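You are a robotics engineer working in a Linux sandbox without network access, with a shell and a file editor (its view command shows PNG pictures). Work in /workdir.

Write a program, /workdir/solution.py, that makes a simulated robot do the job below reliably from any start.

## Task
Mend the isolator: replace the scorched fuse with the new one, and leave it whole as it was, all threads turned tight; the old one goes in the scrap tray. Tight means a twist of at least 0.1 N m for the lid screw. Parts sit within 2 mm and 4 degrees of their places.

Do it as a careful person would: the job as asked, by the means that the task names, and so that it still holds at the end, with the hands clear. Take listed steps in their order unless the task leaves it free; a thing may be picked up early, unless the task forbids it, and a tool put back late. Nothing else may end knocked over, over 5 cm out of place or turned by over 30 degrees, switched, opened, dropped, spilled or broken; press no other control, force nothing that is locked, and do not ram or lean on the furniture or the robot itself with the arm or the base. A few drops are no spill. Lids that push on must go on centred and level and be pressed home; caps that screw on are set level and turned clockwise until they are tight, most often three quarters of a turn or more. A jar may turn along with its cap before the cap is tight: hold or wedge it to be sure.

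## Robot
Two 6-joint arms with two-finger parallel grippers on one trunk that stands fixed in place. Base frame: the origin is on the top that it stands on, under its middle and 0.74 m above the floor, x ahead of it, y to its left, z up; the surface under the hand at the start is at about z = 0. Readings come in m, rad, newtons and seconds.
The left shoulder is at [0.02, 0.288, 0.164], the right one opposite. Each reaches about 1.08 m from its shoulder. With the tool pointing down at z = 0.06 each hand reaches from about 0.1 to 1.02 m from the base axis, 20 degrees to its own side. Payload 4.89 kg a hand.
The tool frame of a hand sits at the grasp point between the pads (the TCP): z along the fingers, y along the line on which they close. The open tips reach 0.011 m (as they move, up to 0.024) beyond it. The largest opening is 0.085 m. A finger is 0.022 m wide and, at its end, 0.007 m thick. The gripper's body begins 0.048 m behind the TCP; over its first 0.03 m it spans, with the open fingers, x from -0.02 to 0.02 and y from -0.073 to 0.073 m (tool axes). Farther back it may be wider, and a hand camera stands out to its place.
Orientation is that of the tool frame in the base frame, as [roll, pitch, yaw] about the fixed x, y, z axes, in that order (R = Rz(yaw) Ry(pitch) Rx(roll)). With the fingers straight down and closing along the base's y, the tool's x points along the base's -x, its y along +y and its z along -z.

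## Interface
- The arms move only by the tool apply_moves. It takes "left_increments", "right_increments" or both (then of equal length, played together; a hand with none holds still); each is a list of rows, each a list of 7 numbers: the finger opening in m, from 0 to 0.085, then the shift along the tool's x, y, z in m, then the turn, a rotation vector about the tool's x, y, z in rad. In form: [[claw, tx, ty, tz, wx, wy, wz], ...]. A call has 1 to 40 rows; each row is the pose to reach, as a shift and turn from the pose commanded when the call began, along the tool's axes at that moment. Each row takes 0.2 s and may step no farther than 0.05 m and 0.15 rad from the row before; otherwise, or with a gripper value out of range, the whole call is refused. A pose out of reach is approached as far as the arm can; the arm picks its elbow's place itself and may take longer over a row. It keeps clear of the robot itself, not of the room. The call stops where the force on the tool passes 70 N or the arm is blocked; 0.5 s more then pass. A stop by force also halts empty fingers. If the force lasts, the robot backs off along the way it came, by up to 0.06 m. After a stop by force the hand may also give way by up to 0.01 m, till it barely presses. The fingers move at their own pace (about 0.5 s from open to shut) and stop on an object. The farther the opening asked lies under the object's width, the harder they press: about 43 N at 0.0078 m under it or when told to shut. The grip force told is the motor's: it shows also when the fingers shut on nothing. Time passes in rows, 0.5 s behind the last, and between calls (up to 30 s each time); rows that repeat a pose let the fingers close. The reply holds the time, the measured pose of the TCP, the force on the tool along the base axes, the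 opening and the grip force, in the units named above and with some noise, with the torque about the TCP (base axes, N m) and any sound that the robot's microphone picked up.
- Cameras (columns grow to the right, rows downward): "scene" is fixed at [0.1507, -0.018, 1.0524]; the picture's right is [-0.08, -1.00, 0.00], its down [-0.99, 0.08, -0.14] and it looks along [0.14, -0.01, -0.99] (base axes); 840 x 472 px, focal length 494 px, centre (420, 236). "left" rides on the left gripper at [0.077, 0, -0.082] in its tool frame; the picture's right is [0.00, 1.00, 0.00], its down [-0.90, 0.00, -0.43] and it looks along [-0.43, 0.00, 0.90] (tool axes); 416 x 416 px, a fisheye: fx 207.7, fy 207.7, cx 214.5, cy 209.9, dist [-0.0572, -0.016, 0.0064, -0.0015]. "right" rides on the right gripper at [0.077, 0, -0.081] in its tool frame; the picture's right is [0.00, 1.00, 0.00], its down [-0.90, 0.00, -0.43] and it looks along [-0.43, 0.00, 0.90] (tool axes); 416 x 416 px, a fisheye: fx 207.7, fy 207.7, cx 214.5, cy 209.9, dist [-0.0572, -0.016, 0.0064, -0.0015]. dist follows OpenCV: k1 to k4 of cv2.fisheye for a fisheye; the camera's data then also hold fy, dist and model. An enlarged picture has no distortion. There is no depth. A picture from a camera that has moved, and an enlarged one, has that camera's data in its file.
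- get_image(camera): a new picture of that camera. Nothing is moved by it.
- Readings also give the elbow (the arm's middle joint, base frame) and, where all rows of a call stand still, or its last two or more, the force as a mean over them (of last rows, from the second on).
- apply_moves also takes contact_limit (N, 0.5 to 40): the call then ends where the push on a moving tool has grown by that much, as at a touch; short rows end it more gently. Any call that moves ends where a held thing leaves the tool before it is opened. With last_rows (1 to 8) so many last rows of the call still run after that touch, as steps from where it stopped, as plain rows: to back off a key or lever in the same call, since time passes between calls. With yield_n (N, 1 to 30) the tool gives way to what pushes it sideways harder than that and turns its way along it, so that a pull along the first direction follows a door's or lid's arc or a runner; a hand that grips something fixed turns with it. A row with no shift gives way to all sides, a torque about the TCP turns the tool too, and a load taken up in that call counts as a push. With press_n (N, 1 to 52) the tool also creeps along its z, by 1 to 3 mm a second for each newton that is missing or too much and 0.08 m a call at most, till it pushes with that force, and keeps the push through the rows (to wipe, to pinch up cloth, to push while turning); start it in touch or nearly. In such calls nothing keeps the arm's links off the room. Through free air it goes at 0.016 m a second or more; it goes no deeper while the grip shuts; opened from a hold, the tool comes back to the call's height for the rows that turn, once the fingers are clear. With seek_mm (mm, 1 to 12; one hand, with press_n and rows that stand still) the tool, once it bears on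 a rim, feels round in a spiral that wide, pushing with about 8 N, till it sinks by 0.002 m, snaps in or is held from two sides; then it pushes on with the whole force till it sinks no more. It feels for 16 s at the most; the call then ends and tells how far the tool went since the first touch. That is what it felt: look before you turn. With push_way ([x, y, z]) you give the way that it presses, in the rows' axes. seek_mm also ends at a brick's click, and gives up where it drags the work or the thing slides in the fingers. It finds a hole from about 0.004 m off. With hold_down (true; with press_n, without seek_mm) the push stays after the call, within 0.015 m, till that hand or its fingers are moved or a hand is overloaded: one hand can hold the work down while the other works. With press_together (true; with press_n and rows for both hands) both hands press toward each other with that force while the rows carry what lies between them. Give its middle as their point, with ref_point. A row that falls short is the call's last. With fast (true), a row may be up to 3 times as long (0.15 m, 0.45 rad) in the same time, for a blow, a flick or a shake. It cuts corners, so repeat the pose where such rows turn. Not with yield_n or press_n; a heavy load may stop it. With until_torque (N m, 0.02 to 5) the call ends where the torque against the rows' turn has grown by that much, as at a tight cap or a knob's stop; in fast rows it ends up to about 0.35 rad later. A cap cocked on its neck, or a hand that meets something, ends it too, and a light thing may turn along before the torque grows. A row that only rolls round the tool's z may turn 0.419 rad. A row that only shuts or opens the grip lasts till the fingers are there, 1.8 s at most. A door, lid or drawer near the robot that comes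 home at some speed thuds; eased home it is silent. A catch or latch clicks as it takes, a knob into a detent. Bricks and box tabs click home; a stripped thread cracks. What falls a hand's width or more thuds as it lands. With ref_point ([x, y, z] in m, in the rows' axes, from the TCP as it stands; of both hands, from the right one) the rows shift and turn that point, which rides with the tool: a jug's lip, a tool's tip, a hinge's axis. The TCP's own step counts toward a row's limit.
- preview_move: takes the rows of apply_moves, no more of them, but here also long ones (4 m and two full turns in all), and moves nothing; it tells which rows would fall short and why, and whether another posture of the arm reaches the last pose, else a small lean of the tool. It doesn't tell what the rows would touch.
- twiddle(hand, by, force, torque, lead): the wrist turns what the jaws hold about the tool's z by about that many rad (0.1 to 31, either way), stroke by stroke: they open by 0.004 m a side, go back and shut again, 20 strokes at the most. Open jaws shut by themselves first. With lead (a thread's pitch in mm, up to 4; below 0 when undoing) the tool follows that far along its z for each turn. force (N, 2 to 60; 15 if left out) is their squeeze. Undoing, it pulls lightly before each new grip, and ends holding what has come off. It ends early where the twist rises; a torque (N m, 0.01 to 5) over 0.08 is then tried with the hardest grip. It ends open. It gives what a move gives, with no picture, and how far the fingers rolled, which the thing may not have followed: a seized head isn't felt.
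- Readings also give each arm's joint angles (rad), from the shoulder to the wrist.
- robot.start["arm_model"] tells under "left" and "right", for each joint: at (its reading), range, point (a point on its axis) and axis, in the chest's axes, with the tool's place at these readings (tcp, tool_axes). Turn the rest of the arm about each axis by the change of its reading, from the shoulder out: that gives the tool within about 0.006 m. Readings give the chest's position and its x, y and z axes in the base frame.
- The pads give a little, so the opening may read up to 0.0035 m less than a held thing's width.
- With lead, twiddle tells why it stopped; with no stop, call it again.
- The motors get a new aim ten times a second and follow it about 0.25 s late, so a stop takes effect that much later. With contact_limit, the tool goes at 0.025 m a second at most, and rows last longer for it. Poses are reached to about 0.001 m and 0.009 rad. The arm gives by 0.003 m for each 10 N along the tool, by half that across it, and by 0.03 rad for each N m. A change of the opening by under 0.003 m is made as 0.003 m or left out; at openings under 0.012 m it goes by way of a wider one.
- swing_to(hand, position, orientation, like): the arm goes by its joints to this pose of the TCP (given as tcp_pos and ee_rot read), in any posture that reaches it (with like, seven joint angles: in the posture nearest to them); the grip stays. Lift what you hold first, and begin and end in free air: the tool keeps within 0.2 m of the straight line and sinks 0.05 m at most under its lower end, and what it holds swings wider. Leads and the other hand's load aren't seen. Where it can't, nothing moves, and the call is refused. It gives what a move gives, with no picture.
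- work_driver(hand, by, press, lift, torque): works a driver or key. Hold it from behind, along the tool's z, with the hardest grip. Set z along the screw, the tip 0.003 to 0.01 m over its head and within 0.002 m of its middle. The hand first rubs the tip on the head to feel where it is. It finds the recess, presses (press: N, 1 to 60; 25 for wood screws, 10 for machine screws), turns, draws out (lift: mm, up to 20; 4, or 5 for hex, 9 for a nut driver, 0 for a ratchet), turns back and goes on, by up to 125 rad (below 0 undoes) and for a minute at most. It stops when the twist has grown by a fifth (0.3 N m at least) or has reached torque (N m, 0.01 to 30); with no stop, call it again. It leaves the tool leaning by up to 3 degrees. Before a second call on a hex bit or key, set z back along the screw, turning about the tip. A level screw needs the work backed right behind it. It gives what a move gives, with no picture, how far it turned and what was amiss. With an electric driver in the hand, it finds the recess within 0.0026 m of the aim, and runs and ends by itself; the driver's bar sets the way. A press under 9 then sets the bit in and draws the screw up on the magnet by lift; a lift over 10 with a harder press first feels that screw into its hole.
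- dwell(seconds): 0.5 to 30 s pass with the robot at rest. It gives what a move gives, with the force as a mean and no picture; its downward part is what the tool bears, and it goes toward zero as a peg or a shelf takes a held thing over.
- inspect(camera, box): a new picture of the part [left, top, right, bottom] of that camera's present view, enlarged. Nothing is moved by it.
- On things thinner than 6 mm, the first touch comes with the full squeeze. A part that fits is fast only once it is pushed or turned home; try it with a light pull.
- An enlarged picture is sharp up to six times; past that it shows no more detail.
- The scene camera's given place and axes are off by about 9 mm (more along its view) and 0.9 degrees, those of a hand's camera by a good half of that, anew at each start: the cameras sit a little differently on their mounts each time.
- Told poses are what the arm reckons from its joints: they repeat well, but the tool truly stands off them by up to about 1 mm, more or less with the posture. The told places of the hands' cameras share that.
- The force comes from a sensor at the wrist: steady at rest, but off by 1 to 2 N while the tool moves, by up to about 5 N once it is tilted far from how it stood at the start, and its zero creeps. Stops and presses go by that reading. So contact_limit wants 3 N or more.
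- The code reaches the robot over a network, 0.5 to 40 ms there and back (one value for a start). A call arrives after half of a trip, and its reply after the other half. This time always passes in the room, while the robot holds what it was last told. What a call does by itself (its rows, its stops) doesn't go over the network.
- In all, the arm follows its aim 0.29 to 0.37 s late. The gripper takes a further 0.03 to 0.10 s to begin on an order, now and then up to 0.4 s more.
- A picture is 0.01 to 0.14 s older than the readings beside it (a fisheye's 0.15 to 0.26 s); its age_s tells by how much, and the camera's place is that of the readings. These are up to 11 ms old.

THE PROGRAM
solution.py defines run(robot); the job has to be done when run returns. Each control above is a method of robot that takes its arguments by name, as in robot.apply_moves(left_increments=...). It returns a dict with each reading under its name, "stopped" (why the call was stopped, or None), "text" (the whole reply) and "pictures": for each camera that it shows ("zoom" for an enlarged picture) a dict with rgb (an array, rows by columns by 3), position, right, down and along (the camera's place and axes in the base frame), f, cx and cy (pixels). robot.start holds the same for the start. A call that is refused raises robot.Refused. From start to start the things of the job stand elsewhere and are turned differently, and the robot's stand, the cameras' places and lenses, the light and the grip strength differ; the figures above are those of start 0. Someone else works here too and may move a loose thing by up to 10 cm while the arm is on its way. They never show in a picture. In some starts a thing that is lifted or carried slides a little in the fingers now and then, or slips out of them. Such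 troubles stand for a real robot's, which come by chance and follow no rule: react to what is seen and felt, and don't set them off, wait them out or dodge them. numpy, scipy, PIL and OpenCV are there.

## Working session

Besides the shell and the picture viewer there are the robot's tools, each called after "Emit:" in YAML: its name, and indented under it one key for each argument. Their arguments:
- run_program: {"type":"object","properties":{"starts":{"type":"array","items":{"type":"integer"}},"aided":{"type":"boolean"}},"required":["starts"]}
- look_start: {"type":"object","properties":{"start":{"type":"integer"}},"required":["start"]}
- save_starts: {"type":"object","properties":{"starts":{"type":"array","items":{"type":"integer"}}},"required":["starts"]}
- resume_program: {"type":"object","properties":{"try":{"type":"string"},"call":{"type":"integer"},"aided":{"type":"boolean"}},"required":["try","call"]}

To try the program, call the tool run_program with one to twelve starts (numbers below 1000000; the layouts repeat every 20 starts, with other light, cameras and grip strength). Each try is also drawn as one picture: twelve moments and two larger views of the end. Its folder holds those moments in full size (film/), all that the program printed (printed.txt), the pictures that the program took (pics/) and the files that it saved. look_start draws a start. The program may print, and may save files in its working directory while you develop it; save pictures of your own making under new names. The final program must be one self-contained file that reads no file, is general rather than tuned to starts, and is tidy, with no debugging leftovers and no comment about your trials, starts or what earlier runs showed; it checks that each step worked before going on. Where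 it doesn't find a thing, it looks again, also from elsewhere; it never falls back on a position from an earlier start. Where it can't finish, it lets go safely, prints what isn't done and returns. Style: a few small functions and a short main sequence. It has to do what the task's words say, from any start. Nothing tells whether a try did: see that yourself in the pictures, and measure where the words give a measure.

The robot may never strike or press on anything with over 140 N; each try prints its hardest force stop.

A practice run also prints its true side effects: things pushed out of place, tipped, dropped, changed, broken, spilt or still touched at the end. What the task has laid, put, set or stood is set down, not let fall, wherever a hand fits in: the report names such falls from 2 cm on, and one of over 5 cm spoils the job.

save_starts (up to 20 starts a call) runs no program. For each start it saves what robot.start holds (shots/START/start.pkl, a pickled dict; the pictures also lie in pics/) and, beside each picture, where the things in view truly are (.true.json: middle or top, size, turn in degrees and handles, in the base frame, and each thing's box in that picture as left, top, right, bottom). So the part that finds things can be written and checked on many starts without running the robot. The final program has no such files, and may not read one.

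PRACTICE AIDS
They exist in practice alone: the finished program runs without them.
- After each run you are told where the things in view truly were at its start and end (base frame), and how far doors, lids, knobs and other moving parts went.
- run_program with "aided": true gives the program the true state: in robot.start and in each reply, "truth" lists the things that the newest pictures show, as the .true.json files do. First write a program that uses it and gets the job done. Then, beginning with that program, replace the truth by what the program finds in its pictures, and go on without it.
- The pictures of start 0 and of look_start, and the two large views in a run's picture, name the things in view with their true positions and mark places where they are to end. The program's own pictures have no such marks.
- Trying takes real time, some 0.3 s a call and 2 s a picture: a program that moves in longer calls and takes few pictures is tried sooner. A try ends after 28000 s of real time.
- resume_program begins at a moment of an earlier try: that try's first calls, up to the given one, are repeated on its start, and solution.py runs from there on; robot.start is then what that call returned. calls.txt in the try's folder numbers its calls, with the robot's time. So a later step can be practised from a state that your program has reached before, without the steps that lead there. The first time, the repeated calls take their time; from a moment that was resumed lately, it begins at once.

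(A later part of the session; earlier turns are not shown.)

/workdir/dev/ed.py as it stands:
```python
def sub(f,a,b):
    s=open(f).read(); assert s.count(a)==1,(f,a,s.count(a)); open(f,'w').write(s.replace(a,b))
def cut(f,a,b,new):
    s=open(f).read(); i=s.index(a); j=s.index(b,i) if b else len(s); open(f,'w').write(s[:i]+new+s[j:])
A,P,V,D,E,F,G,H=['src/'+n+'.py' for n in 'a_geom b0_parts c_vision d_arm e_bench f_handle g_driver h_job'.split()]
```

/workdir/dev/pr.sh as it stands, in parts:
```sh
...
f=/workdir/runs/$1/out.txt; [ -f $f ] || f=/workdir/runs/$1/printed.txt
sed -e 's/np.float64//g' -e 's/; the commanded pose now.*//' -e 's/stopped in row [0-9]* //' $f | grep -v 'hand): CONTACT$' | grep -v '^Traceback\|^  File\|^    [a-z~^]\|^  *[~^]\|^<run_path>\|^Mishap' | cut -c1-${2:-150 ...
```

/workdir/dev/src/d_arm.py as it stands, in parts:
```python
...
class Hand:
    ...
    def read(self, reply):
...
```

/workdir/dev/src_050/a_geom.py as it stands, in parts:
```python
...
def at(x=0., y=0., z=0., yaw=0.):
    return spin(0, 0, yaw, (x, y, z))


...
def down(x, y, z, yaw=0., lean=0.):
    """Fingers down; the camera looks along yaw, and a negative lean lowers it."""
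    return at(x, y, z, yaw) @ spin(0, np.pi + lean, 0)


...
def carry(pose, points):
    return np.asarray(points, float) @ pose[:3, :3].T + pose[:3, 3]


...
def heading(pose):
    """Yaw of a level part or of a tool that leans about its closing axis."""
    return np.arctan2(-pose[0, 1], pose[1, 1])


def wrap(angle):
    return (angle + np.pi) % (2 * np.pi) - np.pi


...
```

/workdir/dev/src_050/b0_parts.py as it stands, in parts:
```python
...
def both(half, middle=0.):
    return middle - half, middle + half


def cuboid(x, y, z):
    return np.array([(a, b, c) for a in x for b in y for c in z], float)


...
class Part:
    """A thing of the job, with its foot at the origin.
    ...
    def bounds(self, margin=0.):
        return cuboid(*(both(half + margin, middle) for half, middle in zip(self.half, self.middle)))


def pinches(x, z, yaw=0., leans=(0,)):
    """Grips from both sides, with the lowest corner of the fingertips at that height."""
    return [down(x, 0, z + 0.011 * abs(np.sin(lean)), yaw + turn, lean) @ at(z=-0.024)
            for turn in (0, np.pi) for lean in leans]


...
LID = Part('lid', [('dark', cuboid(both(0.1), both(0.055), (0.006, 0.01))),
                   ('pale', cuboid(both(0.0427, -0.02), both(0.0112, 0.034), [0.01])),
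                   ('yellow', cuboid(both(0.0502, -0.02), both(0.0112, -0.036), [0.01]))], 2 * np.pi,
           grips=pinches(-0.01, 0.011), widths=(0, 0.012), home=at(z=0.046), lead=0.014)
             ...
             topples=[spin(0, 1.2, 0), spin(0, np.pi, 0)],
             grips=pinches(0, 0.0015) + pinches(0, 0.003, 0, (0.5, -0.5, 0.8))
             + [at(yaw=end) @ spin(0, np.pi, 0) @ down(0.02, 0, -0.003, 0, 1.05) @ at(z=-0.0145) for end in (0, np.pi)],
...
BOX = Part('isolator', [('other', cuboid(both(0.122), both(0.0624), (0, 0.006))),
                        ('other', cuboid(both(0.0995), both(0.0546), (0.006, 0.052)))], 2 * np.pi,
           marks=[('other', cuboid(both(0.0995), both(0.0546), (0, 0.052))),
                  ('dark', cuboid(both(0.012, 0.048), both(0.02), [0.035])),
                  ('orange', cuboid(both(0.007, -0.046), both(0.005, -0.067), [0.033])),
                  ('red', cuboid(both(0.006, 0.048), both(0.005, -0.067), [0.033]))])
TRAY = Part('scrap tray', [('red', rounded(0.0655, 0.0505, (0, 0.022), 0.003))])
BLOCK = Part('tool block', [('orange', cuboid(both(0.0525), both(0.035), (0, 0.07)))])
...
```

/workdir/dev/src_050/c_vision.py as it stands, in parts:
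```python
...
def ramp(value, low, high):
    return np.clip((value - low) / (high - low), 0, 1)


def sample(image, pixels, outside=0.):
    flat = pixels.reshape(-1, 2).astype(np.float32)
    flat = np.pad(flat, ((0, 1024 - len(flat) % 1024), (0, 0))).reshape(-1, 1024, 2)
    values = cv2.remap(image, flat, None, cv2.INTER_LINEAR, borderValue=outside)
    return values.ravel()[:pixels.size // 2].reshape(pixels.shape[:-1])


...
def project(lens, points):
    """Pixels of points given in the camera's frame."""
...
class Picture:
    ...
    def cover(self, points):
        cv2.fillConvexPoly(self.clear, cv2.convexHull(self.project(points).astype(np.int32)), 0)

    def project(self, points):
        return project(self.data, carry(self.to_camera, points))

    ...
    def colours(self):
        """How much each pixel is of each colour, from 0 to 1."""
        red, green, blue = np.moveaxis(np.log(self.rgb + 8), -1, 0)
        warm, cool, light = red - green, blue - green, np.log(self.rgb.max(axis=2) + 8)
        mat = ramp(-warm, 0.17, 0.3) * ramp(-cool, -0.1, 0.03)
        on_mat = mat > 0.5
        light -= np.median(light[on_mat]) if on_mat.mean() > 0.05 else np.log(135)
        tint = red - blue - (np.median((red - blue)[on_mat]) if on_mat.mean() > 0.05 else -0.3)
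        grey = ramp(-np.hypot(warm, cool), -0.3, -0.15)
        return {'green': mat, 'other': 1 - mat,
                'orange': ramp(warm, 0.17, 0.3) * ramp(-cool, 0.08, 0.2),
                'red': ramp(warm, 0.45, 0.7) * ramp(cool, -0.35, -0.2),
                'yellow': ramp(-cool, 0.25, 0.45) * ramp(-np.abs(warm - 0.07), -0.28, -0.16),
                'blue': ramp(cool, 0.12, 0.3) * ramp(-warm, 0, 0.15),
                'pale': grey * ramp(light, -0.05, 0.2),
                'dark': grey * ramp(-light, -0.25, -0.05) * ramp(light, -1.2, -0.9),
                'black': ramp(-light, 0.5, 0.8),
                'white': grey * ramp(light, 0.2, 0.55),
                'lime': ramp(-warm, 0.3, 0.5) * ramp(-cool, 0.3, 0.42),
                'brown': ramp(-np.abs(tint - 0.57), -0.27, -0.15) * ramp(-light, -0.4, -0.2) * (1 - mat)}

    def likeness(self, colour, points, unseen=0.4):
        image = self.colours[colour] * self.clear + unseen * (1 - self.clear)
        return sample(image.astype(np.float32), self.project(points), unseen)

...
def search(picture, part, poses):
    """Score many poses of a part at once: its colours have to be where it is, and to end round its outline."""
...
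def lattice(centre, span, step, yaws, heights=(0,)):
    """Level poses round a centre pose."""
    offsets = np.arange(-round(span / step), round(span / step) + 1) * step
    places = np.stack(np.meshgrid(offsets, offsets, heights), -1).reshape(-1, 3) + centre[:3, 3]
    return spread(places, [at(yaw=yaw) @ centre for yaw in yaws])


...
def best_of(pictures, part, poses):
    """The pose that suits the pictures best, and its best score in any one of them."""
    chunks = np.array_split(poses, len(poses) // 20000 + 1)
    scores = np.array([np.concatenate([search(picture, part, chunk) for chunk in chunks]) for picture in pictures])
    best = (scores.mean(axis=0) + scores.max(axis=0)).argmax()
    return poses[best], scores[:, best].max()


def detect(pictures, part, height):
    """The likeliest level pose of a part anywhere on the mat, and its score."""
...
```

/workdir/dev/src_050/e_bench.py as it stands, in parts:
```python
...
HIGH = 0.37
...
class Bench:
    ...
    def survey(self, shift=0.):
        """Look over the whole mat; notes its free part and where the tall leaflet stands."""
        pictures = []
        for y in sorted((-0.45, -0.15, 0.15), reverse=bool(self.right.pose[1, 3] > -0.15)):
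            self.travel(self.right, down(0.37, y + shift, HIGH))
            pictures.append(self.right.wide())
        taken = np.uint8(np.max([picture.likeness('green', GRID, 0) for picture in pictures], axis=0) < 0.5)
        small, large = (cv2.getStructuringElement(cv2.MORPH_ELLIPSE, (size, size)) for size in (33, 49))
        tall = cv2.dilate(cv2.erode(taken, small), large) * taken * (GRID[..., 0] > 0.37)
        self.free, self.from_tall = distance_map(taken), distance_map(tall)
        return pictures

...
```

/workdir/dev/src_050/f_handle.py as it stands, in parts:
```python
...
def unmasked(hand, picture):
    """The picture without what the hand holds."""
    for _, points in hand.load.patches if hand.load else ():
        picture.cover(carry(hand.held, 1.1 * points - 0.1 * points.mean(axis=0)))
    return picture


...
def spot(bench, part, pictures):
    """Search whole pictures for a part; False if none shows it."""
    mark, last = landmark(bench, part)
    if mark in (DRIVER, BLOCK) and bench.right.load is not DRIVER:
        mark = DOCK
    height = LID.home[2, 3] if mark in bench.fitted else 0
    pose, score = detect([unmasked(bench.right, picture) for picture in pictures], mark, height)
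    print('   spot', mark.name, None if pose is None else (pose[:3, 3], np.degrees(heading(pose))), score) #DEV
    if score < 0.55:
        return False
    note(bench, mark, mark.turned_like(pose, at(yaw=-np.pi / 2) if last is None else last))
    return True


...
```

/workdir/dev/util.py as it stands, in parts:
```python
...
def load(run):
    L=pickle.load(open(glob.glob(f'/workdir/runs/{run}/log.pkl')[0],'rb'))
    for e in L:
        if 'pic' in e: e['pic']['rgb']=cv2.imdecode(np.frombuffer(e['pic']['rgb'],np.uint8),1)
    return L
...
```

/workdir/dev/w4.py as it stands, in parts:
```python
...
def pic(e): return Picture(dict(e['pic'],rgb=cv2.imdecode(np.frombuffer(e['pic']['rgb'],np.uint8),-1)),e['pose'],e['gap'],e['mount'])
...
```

View /workdir/pics/m.png

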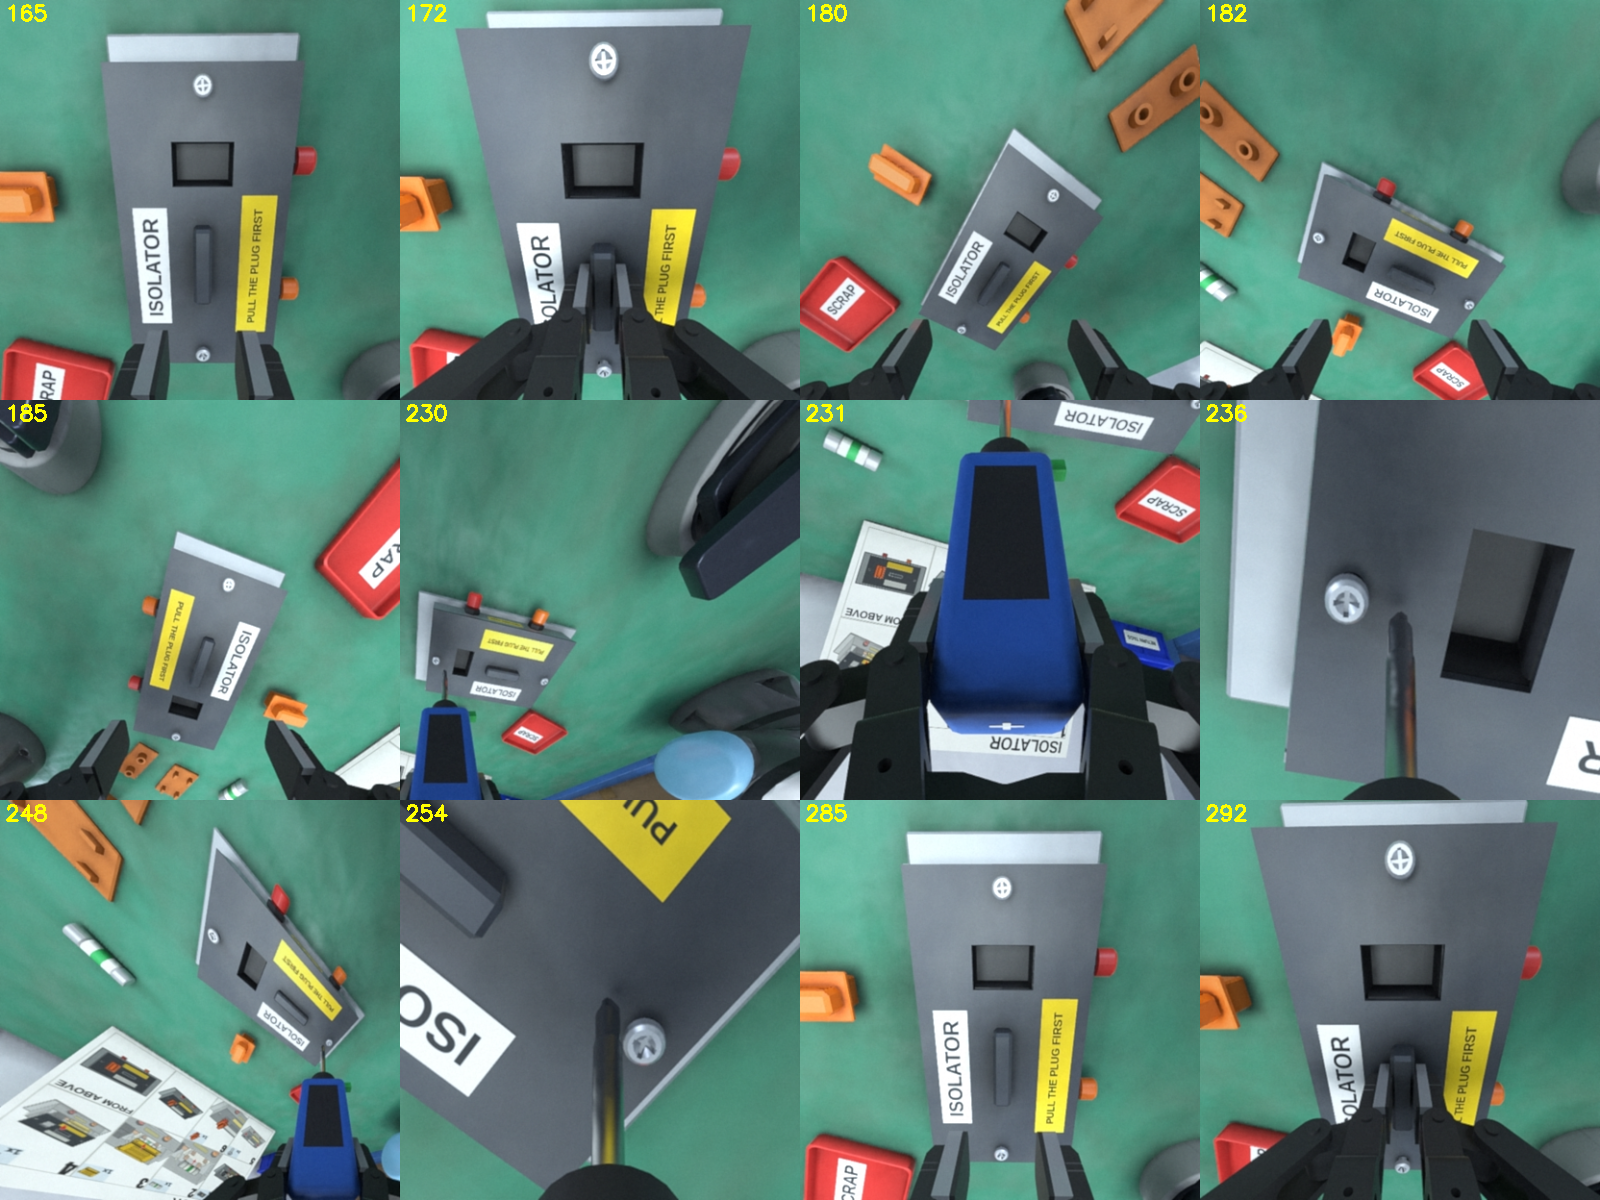

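```bash
cd /workdir/runs && for f in 0[345]*/out.txt; do grep -q 'slipped out' $f && python3 - $f <<'E'
import sys,re
L=open(sys.argv[1]).read().split('\n'); step=''
for i,l in enumerate(L):
    if l.startswith('=='): step=l[3:25]
    if l.startswith('!! mishap') and 'slipped' in l:
        fr=[m.split(' in ')[-1] for m in L[i+1:i+40] if m.startswith('  File')]
        fr=fr[:fr.index('play')+1] if 'play' in fr else fr
        print(sys.argv[1][:14],step,'|',' '.join(fr[1:]),'|',L[i-1][:110])
E
done; cat /workdir/dev/t8.py /workdir/dev/t_drop.py
```

```text
037_start1/out pull the plug 24 45 | remove take lift slide _dplay play | Mishap: something slipped out of the fingers
037_start11/ou put the scorched fuse  | scrap_old_fuse take lift slide _dplay play | Mishap: something slipped out of the fingers
037_start12/ou press the new fuse in  | install seat lower slide _dplay play | Mishap: something slipped out of the fingers
037_start14/ou take the guard off 149 | remove park lower travel _dplay play | Mishap: something slipped out of the fingers
037_start17/ou put the lid back 323 5 | install seat lower slide _dplay play | Mishap: something slipped out of the fingers
037_start18/ou press the plug home 35 | install seat lower slide _dplay play | Mishap: something slipped out of the fingers
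037_start19/ou put the scorched fuse  | scrap_old_fuse visit travel _dplay play | Mishap: something slipped out of the fingers
037_start2/out press the plug home 34 | install take lift slide _dplay play | Mishap: something slipped out of the fingers
037_start3/out undo the screws and ta | open_lid work_screws take lift slide _dplay play | Mishap: something slipped out of the fingers
037_start4/out pull the plug 25 47 | remove park lower travel _dplay play | Mishap: something slipped out of the fingers
037_start5/out undo the screws and ta | open_lid remove take lift slide _dplay play | Mishap: something slipped out of the fingers
037_start6/out take the guard off 149 | remove take lift slide _dplay play | Mishap: something slipped out of the fingers
040_start12/ou press the new fuse in  | install seat lower touch slide _dplay play | Mishap: something slipped out of the fingers
040_start14/ou take the guard off 151 | remove park lower travel _dplay play | Mishap: something slipped out of the fingers
040_start17/ou pull the plug 24 45 | remove take lift slide _dplay play | Mishap: something slipped out of the fingers
040_start17/ou put the lid back 284 4 | install seat lower touch slide _dplay play | Mishap: something slipped out of the fingers
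040_start19/ou put the scorched fuse  | scrap_old_fuse visit travel _dplay play | Mishap: something slipped out of the fingers
040_start4/out pull the plug 25 47 | remove park lower travel _dplay play | Mishap: something slipped out of the fingers
040_start5/out undo the screws and ta | open_lid remove take lift slide _dplay play | Mishap: something slipped out of the fingers
040_start7/out press the plug home 47 | install seat lower travel _dplay play | Mishap: something slipped out of the fingers
040_start8/out press the new fuse in  | install seat lower travel _dplay play | Mishap: something slipped out of the fingers
040_start9/out put the guard back 216 | install seat lower travel _dplay play | Mishap: something slipped out of the fingers
041_start10/ou put the lid back 252 4 | install seat lower travel _dplay play | Mishap: something slipped out of the fingers
041_start11/ou undo the screws and ta | open_lid remove park lower travel _dplay play | Mishap: something slipped out of the fingers
041_start13/ou put the scorched fuse  | scrap_old_fuse lower touch slide _dplay play | Mishap: something slipped out of the fingers
041_start2/out pull the plug 24 45 | remove park lower travel _dplay play | Mishap: something slipped out of the fingers
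041_start3/out press the plug home 37 | install seat lower travel _dplay play | Mishap: something slipped out of the fingers
041_start6/out undo the screws and ta | open_lid work_screws set_way travel _dplay play | Mishap: something slipped out of the fingers
043_start4/out put the scorched fuse  | scrap_old_fuse visit travel play | Mishap: something slipped out of the fingers
045_start109/o put the guard back 327 | install seat lower travel play | Mishap: something slipped out of the fingers
045_start115/o press the plug home 39 | install seat lower travel play | Mishap: something slipped out of the fingers
045_start117/o press the plug home 40 | install take lift slide play | Mishap: something slipped out of the fingers
049_start204/o pull the plug 36 64 | remove park lower travel play | Mishap: something slipped out of the fingers

KEYS={0: (0.5444, 0.1347), 1: (0.6394, 0.104), 2: (0.4746, -0.0019), 3: (0.5963, 0.2045), 4: (0.5532, -0.0941), 5: (0.5753, 0.1888), 6: (0.384, -0.0595), 7: (0.5547, 0.0843), 8: (0.3886, -0.0029), 9: (0.5505, 0.1091), 10: (0.6389, 0.1019), 11: (0.5482, 0.1179), 12: (0.5304, 0.1819), 13: (0.6141, 0.0709), 14: (0.5487, 0.1123), 15: (0.5446, 0.1341), 16: (0.5538, 0.0878), 17: (0.5475, 0.1221), 18: (0.5904, 0.1902), 19: (0.559, 0.0469)}
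def which(robot): return min(KEYS,key=lambda s:norm(np.array(KEYS[s])-robot.start['left_tcp_pos'][:2]))
def callers():
    f=sys._getframe(1); out=[]
    while f: out.append(f.f_code.co_name); f=f.f_back
    return out
DROPS=[]; RNG=np.random.default_rng()
_play=Hand.play
def _dplay(s,poses,**o):
    """DROPS: (step, part name, window, height of the foot at which it is let go)"""
    if s.load and DROPS and DROPS[0][0] in TAG[0] and DROPS[0][1]==s.load.name:
        _,_,win,h=DROPS[0]; names=callers(); zs=[(p@s.hold)[2,3] for p in [s.pose]+poses]
        k=None
        if win=='lift' and 'lift' in names and zs[-1]>h>zs[0]-0.02 and zs[-1]>zs[0]: k=raised(s.pose,h-zs[0])
        if win=='lower' and ('lower' in names or 'find_tip' in names) and 'travel' not in names and zs[-1]<h: k=raised(s.pose,h-zs[0])
        if win=='carry' and 'travel' in names: k=poses[min(h,len(poses)-1)]; _play(s,poses[:h])
        if k is not None:
            DROPS.pop(0); _play(s,[k,k]); part=s.load; s.load=None; s.claw=min(0.085,s.gap+0.012); d=RNG.choice([-1,1])*RNG.uniform(0.004,0.012); w=RNG.uniform(-0.06,0.06)
            _play(s,[k@spin(0,w*j,0,(d*j,0,0)) for j in (1,2)]+[k@spin(0,w*2,0,(d*2,0,-0.015))]); s.load=part; s.claw=0
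            print('!! DROP',part.name,win,h,round(d,4)); _play(s,[s.pose]*3)
    return _play(s,poses,**o)
Hand.play=_dplay
def flip_guard(bench,done=[]):
    if done: return
    done.append(1); hand=bench.right; part=GUARD
    place=visit(bench,part,lambda pl:pl@best_grip(bench,part,pl)@at(z=-0.11))
    gs=[at(yaw=e)@down(0.02,0,0.0125,0,1.0)@at(z=-0.024) for e in(0,np.pi)]
    g=bench.choose(hand,[(strain(place@g),[place@g,place@g@at(z=-.11)],g) for g in gs],[part])
    bench.travel(hand,place@g@at(z=-.11)); assert pinch(bench,part,g); lift(bench)
    keep=part.attitudes; part.attitudes=[part.resting(spin(0,1.95,0))]; pl=globals()['plain']; globals()['plain']=lambda *a:True
    try: park(bench)
    finally: part.attitudes=keep; globals()['plain']=pl
    bench.fallen=part; print('!! FLIPPED'); raise Failed('flipped')
def with_flip():
    global STEPS
    STEPS=STEPS[:4]+(('flip',flip_guard),)+STEPS[4:]

PLAN={2:[('pull','plug','carry',3)],3:[('plug home','plug','carry',4)],10:[('lid back','lid','carry',4)],11:[('undo','lid','carry',6)],13:[('scrap','scorched fuse','lower',0.06)],6:[('undo','screwdriver','carry',6)]}
def main(robot):
    s=which(robot)
    if s in (0,18,9): with_flip()
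    DROPS.extend(PLAN.get(s,[])); _run(robot); print("== end",SPY.n,round(SPY.t))

KEYS={0: (0.5444, 0.1347), 1: (0.6394, 0.104), 2: (0.4746, -0.0019), 3: (0.5963, 0.2045), 4: (0.5532, -0.0941), 5: (0.5753, 0.1888), 6: (0.384, -0.0595), 7: (0.5547, 0.0843), 8: (0.3886, -0.0029), 9: (0.5505, 0.1091), 10: (0.6389, 0.1019), 11: (0.5482, 0.1179), 12: (0.5304, 0.1819), 13: (0.6141, 0.0709), 14: (0.5487, 0.1123), 15: (0.5446, 0.1341), 16: (0.5538, 0.0878), 17: (0.5475, 0.1221), 18: (0.5904, 0.1902), 19: (0.559, 0.0469)}
def which(robot): return min(KEYS,key=lambda s:norm(np.array(KEYS[s])-robot.start['left_tcp_pos'][:2]))
def callers():
    f=sys._getframe(1); out=[]
    while f: out.append(f.f_code.co_name); f=f.f_back
    return out
DROPS=[]; RNG=np.random.default_rng()
_play=Hand.play
def _dplay(s,poses,**o):
    """DROPS: (step, part name, window, height of the foot at which it is let go)"""
    if s.load and DROPS and DROPS[0][0] in TAG[0] and DROPS[0][1]==s.load.name:
        _,_,win,h=DROPS[0]; names=callers(); zs=[(p@s.hold)[2,3] for p in [s.pose]+poses]
        k=None
        if win=='lift' and 'lift' in names and zs[-1]>h>zs[0]-0.02 and zs[-1]>zs[0]: k=raised(s.pose,h-zs[0])
        if win=='lower' and ('lower' in names or 'find_tip' in names) and 'travel' not in names and zs[-1]<h: k=raised(s.pose,h-zs[0])
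        if win=='carry' and 'travel' in names: k=poses[min(h,len(poses)-1)]; _play(s,poses[:h])
        if k is not None:
            DROPS.pop(0); _play(s,[k,k]); part=s.load; s.load=None; s.claw=min(0.085,s.gap+0.012); d=RNG.choice([-1,1])*RNG.uniform(0.004,0.012); w=RNG.uniform(-0.06,0.06)
            _play(s,[k@spin(0,w*j,0,(d*j,0,0)) for j in (1,2)]+[k@spin(0,w*2,0,(d*2,0,-0.015))]); s.load=part; s.claw=0
            print('!! DROP',part.name,win,h,round(d,4)); _play(s,[s.pose]*3)
    return _play(s,poses,**o)
Hand.play=_dplay
def flip_guard(bench,done=[]):
    if done: return
    done.append(1); hand=bench.right; part=GUARD
    place=visit(bench,part,lambda pl:pl@best_grip(bench,part,pl)@at(z=-0.11))
    gs=[at(yaw=e)@down(0.02,0,0.0125,0,1.0)@at(z=-0.024) for e in(0,np.pi)]
    g=bench.choose(hand,[(strain(place@g),[place@g,place@g@at(z=-.11)],g) for g in gs],[part])
    bench.travel(hand,place@g@at(z=-.11)); assert pinch(bench,part,g); lift(bench)
    keep=part.attitudes; part.attitudes=[part.resting(spin(0,1.95,0))]; pl=globals()['plain']; globals()['plain']=lambda *a:True
    try: park(bench)
    finally: part.attitudes=keep; globals()['plain']=pl
    bench.fallen=part; print('!! FLIPPED'); raise Failed('flipped')
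def with_flip():
    global STEPS
    STEPS=STEPS[:4]+(('flip',flip_guard),)+STEPS[4:]
```

```bash
cd /workdir/dev && cat w2.py; grep spot ../runs/051_start3146/out.txt | sed 's/np.float64//g' | cut -c1-110 | head -30; ls ../shots | wc -l
```

```text
import pickle,sys,numpy as np,cv2
sys.path.insert(0,'/workdir')
import solution as S
from solution import *
S.SPY=None
L=pickle.load(open('/workdir/runs/045_start116/log.pkl','rb'))
def pic(e): return Picture(dict(e['pic'],rgb=cv2.imdecode(np.frombuffer(e['pic']['rgb'],np.uint8),-1)),e['pose'],e['gap'],e['mount'])
P=[pic(e) for e in L[:3]]
pose=at(0.275,-0.115,0.046,np.radians(-105))
for p in P:
    print([(c,p.likeness(c,carry(pose,pts)).mean().round(2)) for c,pts in LID.spots], search(p,LID,pose[None]))
im=np.vstack([np.hstack([p.data['rgb'][...,::-1] for p in P]),np.hstack([np.uint8(255*np.dstack([p.colours[c] for c in('dark','pale','yellow')])) for p in P])])
cv2.imwrite('/workdir/pics/w2.png',im)
   spot lid (array([ 0.5656, -0.3556,  0.046 ]), (-85.00000000000004)) 0.47807358353418145
   spot lid (array([ 0.5413, -0.2981,  0.046 ]), (-86.50000000000001)) 0.4736466277742552
   spot lid (array([ 0.1541, -0.1535,  0.046 ]), (-107.50000000000007)) 0.5058008516433807
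   spot lid (array([ 0.5656, -0.3556,  0.046 ]), (-85.00000000000004)) 0.48284360564144035
   spot lid (array([ 0.5656, -0.3556,  0.046 ]), (-85.00000000000004)) 0.4882899902288018
   spot lid (array([ 0.5413, -0.3001,  0.046 ]), (-88.50000000000001)) 0.4704014536836159
   spot lid (array([ 0.1631, -0.1225,  0.046 ]), (-99.50000000000007)) 0.5480102271088964
   spot lid (array([ 0.5656, -0.3556,  0.046 ]), (-85.00000000000004)) 0.48892122357173146
   spot lid (array([ 0.5656, -0.3556,  0.046 ]), (-85.00000000000004)) 0.47797037408834064
   spot lid (array([ 0.5403, -0.2981,  0.046 ]), (-86.50000000000001)) 0.4745436305363731
   spot lid (array([ 0.1631, -0.1225,  0.046 ]), (-99.50000000000007)) 0.5438797354320358
   spot lid (array([ 0.5656, -0.3556,  0.046 ]), (-85.00000000000004)) 0.4896952186926847
   spot lid (array([ 0.5656, -0.3556,  0.046 ]), (-85.00000000000004)) 0.4836898658323472
   spot lid (array([ 0.548, -0.295,  0.046]), (-102.00000000000001)) 0.47612773913468454
   spot lid (array([ 0.1631, -0.1245,  0.046 ]), (-99.50000000000007)) 0.5448359975815692
   spot lid (array([ 0.5656, -0.3556,  0.046 ]), (-85.00000000000004)) 0.47724130474203585
   spot lid (array([ 0.5656, -0.3556,  0.046 ]), (-85.00000000000004)) 0.47823504669942407
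   spot lid (array([ 0.5423, -0.2981,  0.046 ]), (-86.50000000000001)) 0.46363912146156616
   spot lid (array([ 0.1631, -0.1205,  0.046 ]), (-99.50000000000007)) 0.5620451268554608
   spot screwdriver in its block (array([ 0.302, -0.486,  0.   ]), (108.49999999999999)) 0.9076775918699916
   spot screwdriver in its block (array([ 0.305, -0.48 ,  0.   ]), (108.49999999999999)) 0.9029884417879327
   spot scrap tray (array([0.265, 0.086, 0.   ]), (93.49999999999999)) 0.9614166021347046
   spot new fuse (array([ 0.3822, -0.2136,  0.    ]), (26.5)) 0.9449370577823965
20
```

```bash
cd /workdir/dev && cat > x2.py <<'E'
from w4 import *
L=pickle.load(open('/workdir/runs/051_start3146/log.pkl','rb'))
P=[pic(L[i]) for i in (1,2,7)]+[pic(pickle.load(open('/workdir/runs/045_start116/log.pkl','rb'))[1])]
pose=at(0.16,-0.145,0.046,np.radians(-102))
for p in P[:3]:
    print([(c,p.likeness(c,carry(pose,pts)).mean().round(2)) for c,pts in LID.spots], search(p,LID,pose[None]))
    for c,pts in LID.spots: print(c,np.median(np.stack([sample(np.ascontiguousarray(p.rgb[...,k]),p.project(carry(pose,pts))) for k in range(3)],1),axis=0))
    print('mat',np.median(p.rgb[p.colours['green']>0.5],axis=0))
im=np.vstack([np.hstack([p.data['rgb'][...,::-1] for p in P]),np.hstack([np.uint8(255*np.dstack([p.colours[c] for c in('dark','pale','yellow')])) for p in P])])
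cv2.imwrite('/workdir/pics/w2.png',im)
E
python3 x2.py
```

```text
[('dark', np.float32(0.69)), ('pale', np.float32(0.83)), ('yellow', np.float32(0.08))] [0.2857]
dark [156.2651 150.9112 148.7736]
pale [214.1544 205.8218 203.6587]
yellow [206.8786 195.5189 164.8119]
mat [105.5715 163.2102 132.1265]
[('dark', np.float32(0.63)), ('pale', np.float32(0.77)), ('yellow', np.float32(0.42))] [0.2928]
dark [142.1319 132.8102 129.1288]
pale [193.6454 186.0031 185.3544]
yellow [210.0403 198.3304 135.4301]
mat [ 98.3448 151.2514 122.1358]
[('dark', np.float32(0.69)), ('pale', np.float32(0.78)), ('yellow', np.float32(0.09))] [0.2307]
dark [152.9926 148.7047 146.4253]
pale [200.417  192.8272 189.9897]
yellow [202.5663 191.516  155.654 ]
mat [102.3334 158.8721 128.3478]
```

View /workdir/pics/w2.png

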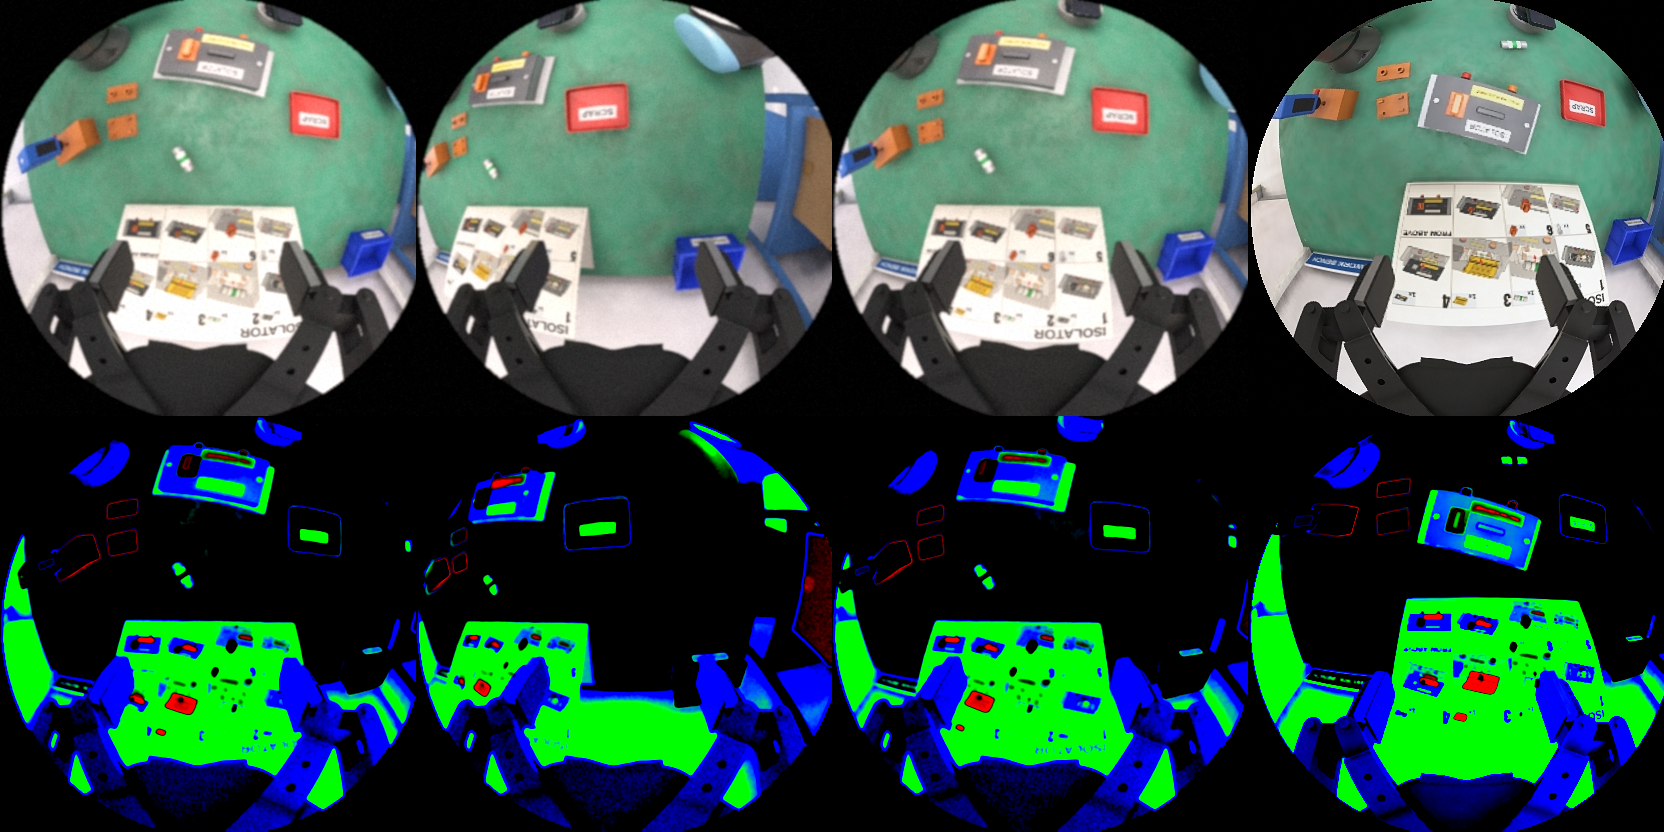

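```bash
cd /workdir/dev && cat > x3.py <<'E'
import pickle,glob
D={}
for f in sorted(glob.glob('/workdir/runs/0[345]*/log.pkl')):
    s=f.split('start')[1].split('/')[0]
    try: L=pickle.load(open(f,'rb'))
    except Exception: continue
    if len(L)>6 and all(isinstance(e,dict) and 'pic' in e and e['pic'].get('model')=='fisheye' and e['tag']=='find the things' and isinstance(e['pic']['rgb'],bytes) for e in L[:3]):
        D[s]=L[:3]
pickle.dump(D,open('surveys.pkl','wb')); print(len(D),list(D))
E
python3 x3.py; cat > x4.py <<'E'
from w4 import *
D=pickle.load(open('surveys.pkl','rb'))
lidm=[(c,carry(LID.home,p)) for c,p in LID.patches]
CL=Part('closed',BOX.patches,2*np.pi,marks=[BOX.marks[0],lidm[0],lidm[1],('cream',lidm[2][1])])
for s,L in D.items():
    P=[pic(e) for e in L]
    for p in P:
        red, green, blue = np.moveaxis(np.log(p.rgb + 8), -1, 0); warm, cool=red - green, blue - green
        p.colours['cream']=ramp(-cool,0.06,0.2)*ramp(-np.abs(warm-0.07),-0.28,-0.16)
    t=[t for e in L for t in e['truth'] if t['name']=='isolator'][0]
    T=at(*t['centre'][:2],0,np.radians(t['yaw']))
    pose,sc=detect(P,CL,0); flip=max(best_of([p],CL,lattice(pose@at(yaw=np.pi),0.01,0.002,[0]))[1] for p in P)
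    p0,s0=detect(P,LID,0.046)
    for p in P: p.cover(carry(T,BOX.bounds(0.03)))
    print(s,np.round((pose-T)[:2,3]*1e3),round(np.degrees(wrap(heading(pose)-heading(T)))),'new %.2f flip %.2f false %.2f old %.2f'%(sc,flip,detect(P,CL,0)[1],s0),np.round((p0-T)[:2,3]*1e3))
E
time python3 x4.py
```

```text
47 ['1', '2', '3', '4', '5', '6', '7', '8', '10', '11', '12', '13', '14', '15', '16', '9', '0', '17', '18', '19', '101', '102', '103', '107', '108', '109', '112', '115', '116', '117', '118', '119', '200', '204', '205', '206', '210', '211', '213', '214', '217', '3020', '3083', '3146', '3167', '3209', '3230']
1 [  7. -14.] -1 new 0.97 flip 0.31 false 0.47 old 0.84 [ 10. -15.]
2 [11. -1.] 1 new 0.96 flip 0.31 false 0.39 old 0.85 [ 9. -1.]
3 [ 4. -0.] -2 new 0.87 flip 0.36 false 0.49 old 0.82 [6. 6.]
4 [ 8. -3.] 2 new 0.95 flip 0.31 false 0.46 old 0.79 [ 7. -4.]
5 [-4. -1.] 1 new 0.92 flip 0.33 false 0.43 old 0.81 [ 0. -1.]
6 [  4. -18.] 0 new 0.96 flip 0.30 false 0.40 old 0.74 [  3. -18.]
7 [3. 2.] 0 new 0.98 flip 0.37 false 0.42 old 0.88 [0. 2.]
8 [10. -6.] 0 new 0.98 flip 0.34 false 0.46 old 0.91 [10. -6.]
10 [ 5. -5.] 1 new 0.96 flip 0.34 false 0.44 old 0.87 [ 5. -3.]
11 [9. 3.] 1 new 0.96 flip 0.35 false 0.43 old 0.87 [8. 4.]
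12 [  1. -10.] -5 new 0.94 flip 0.34 false 0.44 old 0.80 [ 5. -9.]
13 [7. 2.] 1 new 0.96 flip 0.33 false 0.49 old 0.86 [8. 1.]
14 [5. 5.] 2 new 0.98 flip 0.37 false 0.38 old 0.86 [2. 6.]
15 [ 6. -8.] -1 new 0.92 flip 0.37 false 0.41 old 0.90 [ 4. -8.]
16 [11.  4.] 2 new 0.97 flip 0.44 false 0.42 old 0.87 [11.  5.]
9 [ 6. -1.] -1 new 0.95 flip 0.35 false 0.43 old 0.90 [ 5. -2.]
0 [6. 6.] 2 new 0.97 flip 0.37 false 0.46 old 0.78 [2. 4.]
17 [11. -1.] 0 new 0.97 flip 0.32 false 0.52 old 0.85 [10. -2.]
18 [ 7. -3.] 1 new 0.97 flip 0.49 false 0.54 old 0.73 [8. 1.]
19 [  5. -11.] -2 new 0.95 flip 0.41 false 0.42 old 0.82 [ 8. -6.]
101 [  2. -26.] -1 new 0.94 flip 0.32 false 0.47 old 0.73 [  2. -26.]
102 [3. 1.] 0 new 0.91 flip 0.31 false 0.51 old 0.86 [-0.  3.]
103 [  8. -10.] 0 new 0.98 flip 0.40 false 0.48 old 0.89 [  4. -10.]
107 [12. 10.] 0 new 0.98 flip 0.36 false 0.43 old 0.89 [ 6. 10.]
108 [ -1. -10.] 2 new 0.98 flip 0.31 false 0.50 old 0.82 [ -2. -11.]
109 [9. 3.] -1 new 0.96 flip 0.39 false 0.48 old 0.90 [8. 1.]
112 [ 8. -6.] -5 new 0.79 flip 0.28 false 0.51 old 0.76 [10. -5.]
115 [ 11. -13.] -1 new 0.91 flip 0.38 false 0.42 old 0.89 [11. -9.]
116 [ 9. -3.] 4 new 0.91 flip 0.47 false 0.42 old 0.56 [ 6. -5.]
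117 [ 9. -9.] 0 new 0.94 flip 0.38 false 0.51 old 0.60 [12. -6.]
118 [6. 4.] -1 new 0.96 flip 0.31 false 0.55 old 0.84 [6. 5.]
119 [ 2. -1.] -2 new 0.97 flip 0.39 false 0.44 old 0.84 [4. 3.]
200 [ 7. -8.] -1 new 0.97 flip 0.35 false 0.45 old 0.84 [ 8. -6.]
204 [  6. -12.] 1 new 0.98 flip 0.31 false 0.46 old 0.79 [  8. -10.]
205 [10.  9.] 3 new 0.79 flip 0.25 false 0.41 old 0.80 [7. 2.]
206 [-2. -8.] 1 new 0.95 flip 0.30 false 0.39 old 0.76 [ -2. -10.]
210 [ 5. -2.] 1 new 0.97 flip 0.40 false 0.49 old 0.79 [ 3. -7.]
211 [10. -0.] -3 new 0.97 flip 0.35 false 0.49 old 0.91 [8. 5.]
213 [15. -1.] -1 new 0.97 flip 0.44 false 0.46 old 0.66 [14.  2.]
214 [ 2. -3.] 0 new 0.95 flip 0.43 false 0.39 old 0.85 [-2. -1.]
217 [5. 2.] -2 new 0.96 flip 0.31 false 0.49 old 0.69 [2. 0.]
3020 [ 7. -3.] -1 new 0.97 flip 0.40 false 0.44 old 0.79 [ 4. -4.]
3083 [10.  6.] 2 new 0.97 flip 0.41 false 0.48 old 0.81 [4. 4.]
3146 [ 1. -9.] 4 new 0.90 flip 0.38 false 0.41 old 0.48 [ 412. -212.]
3167 [2. 8.] 0 new 0.97 flip 0.36 false 0.45 old 0.88 [-3.  6.]
3209 [12. -1.] -1 new 0.95 flip 0.39 false 0.43 old 0.89 [10. -2.]
3230 [-0.  7.] 1 new 0.97 flip 0.39 false 0.43 old 0.86 [-0.  5.]
real	1m23.362s
user	1m16.132s
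sys	0m10.441s
```

```bash
cd /workdir/dev && cat > y1.py <<'E'
from ed import *
sub(P,"TRAY = Part(","""LID_AFAR = Part('lid, with or without the isolator under it', BOX.patches, 2 * np.pi,
                marks=[('other', cuboid(both(0.1), both(0.055), (-0.046, 0.01))), *LID.patches[:2],
                       ('cream', LID.patches[2][1])])
TRAY = Part(""")
sub(V,"""        grey = ramp(""","""        sunny = ramp(-np.abs(warm - 0.07), -0.28, -0.16)
        grey = ramp(""")
sub(V,"""                'yellow': ramp(-cool, 0.25, 0.45) * ramp(-np.abs(warm - 0.07), -0.28, -0.16),
""","""                'yellow': sunny * ramp(-cool, 0.25, 0.45),
                'cream': sunny * ramp(-cool, 0.06, 0.2),
""")
sub(F,"""    pose, score = detect([unmasked(bench.right, picture) for picture in pictures], mark, height)
""","""    pictures = [unmasked(bench.right, picture) for picture in pictures]
    pose, score = detect(pictures, LID_AFAR if mark is LID else mark, height)
""")
sub(E,"down(0.37, y + shift, HIGH)","down(0.37 + shift / 2, y + shift, HIGH)")
sub(P,"grips=pinches(0, 0.0015) +","grips=pinches(0, 0.0023) +")
E
PYTHONPATH=. python3 y1.py; for s in 3020 3167 3083 3209; do echo $s; cat ../runs/050_start$s/printed.txt | cut -c1-100; ls ../runs/050_start$s/pics | grep png | tail -32 | tr '\n' ' '; echo; done
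```

```text
3020
Mishap: the plug is not to be made out
The isolator is mended.
370_zoom.png 371_zoom.png 375_zoom.png 376_zoom.png 389_zoom.png 390_zoom.png 394_zoom.png 395_zoom.png 410_zoom.png 411_zoom.png 415_zoom.png 416_zoom.png 425_zoom.png 427_zoom.png 438_zoom.png 439_right.png 443_zoom.png 444_right.png 446_zoom.png 447_right.png 449_zoom.png 450_right.png 452_zoom.png 453_right.png 457_zoom.png 459_zoom.png 461_zoom.png 474_zoom.png 483_zoom.png 486_zoom.png 493_zoom.png 497_zoom.png 
3167
Mishap: the plug is not to be made out
The isolator is mended.
377_zoom.png 378_zoom.png 382_zoom.png 383_zoom.png 396_zoom.png 397_zoom.png 402_zoom.png 403_zoom.png 416_zoom.png 417_zoom.png 421_zoom.png 422_zoom.png 432_zoom.png 434_zoom.png 445_zoom.png 446_right.png 449_zoom.png 450_right.png 452_zoom.png 453_right.png 455_zoom.png 456_right.png 458_zoom.png 459_right.png 463_zoom.png 465_zoom.png 467_zoom.png 480_zoom.png 492_zoom.png 495_zoom.png 502_zoom.png 507_zoom.png 
3083
Mishap: the arm does not get there
Mishap: the arm does not get there
Mishap: the arm does not get there
Mishap: the arm does not get there
Mishap: the arm does not get there
Not done: put the guard back; put the lid back; tighten the lid screws; press the plug home
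132_zoom.png 133_zoom.png 150_zoom.png 151_zoom.png 155_zoom.png 156_zoom.png 166_zoom.png 172_zoom.png 177_zoom.png 188_zoom.png 192_zoom.png 197_zoom.png 208_zoom.png 215_zoom.png 220_zoom.png 222_zoom.png 233_zoom.png 235_zoom.png 243_zoom.png 247_zoom.png 258_zoom.png 260_zoom.png 268_zoom.png 272_zoom.png 285_zoom.png 287_zoom.png 296_zoom.png 297_right.png 303_zoom.png 309_zoom.png 314_zoom.png 319_zoom.png 
3209
Mishap: something slipped out of the fingers
The isolator is mended.
369_zoom.png 377_zoom.png 379_zoom.png 386_zoom.png 390_zoom.png 401_zoom.png 402_zoom.png 404_zoom.png 405_zoom.png 408_zoom.png 409_zoom.png 411_zoom.png 412_zoom.png 419_zoom.png 428_zoom.png 433_zoom.png 446_zoom.png 447_zoom.png 451_zoom.png 452_zoom.png 467_zoom.png 468_zoom.png 472_zoom.png 473_zoom.png 487_zoom.png 488_zoom.png 492_zoom.png 493_zoom.png 504_zoom.png 506_zoom.png 510_zoom.png 514_zoom.png 
```

```bash
cd /workdir/runs && cat > /workdir/dev/m.py <<'E'
import cv2,numpy as np,sys,glob
size,cols=int(sys.argv[1]),int(sys.argv[2]); ims=[]
for a in sys.argv[3:]:
    r,ks=a.split(':')
    for k in ks.split(','):
        im=cv2.resize(cv2.imread(glob.glob(f'/workdir/runs/{r}/pics/{int(k):03d}_*.png')[0]),(size,size),interpolation=cv2.INTER_AREA); cv2.putText(im,r[-4:]+' '+k,(5,20),0,0.6,(0,255,255),2); ims.append(im)
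while len(ims)%cols: ims.append(0*ims[0])
cv2.imwrite('/workdir/pics/m.png',np.vstack([np.hstack(ims[i:i+cols]) for i in range(0,len(ims),cols)]))
E
python3 /workdir/dev/m.py 320 4 050_start3020:438,439,443,474 050_start3167:445,446,449,480 050_start3083:296,297,303,319
```

```text
(no output)
```

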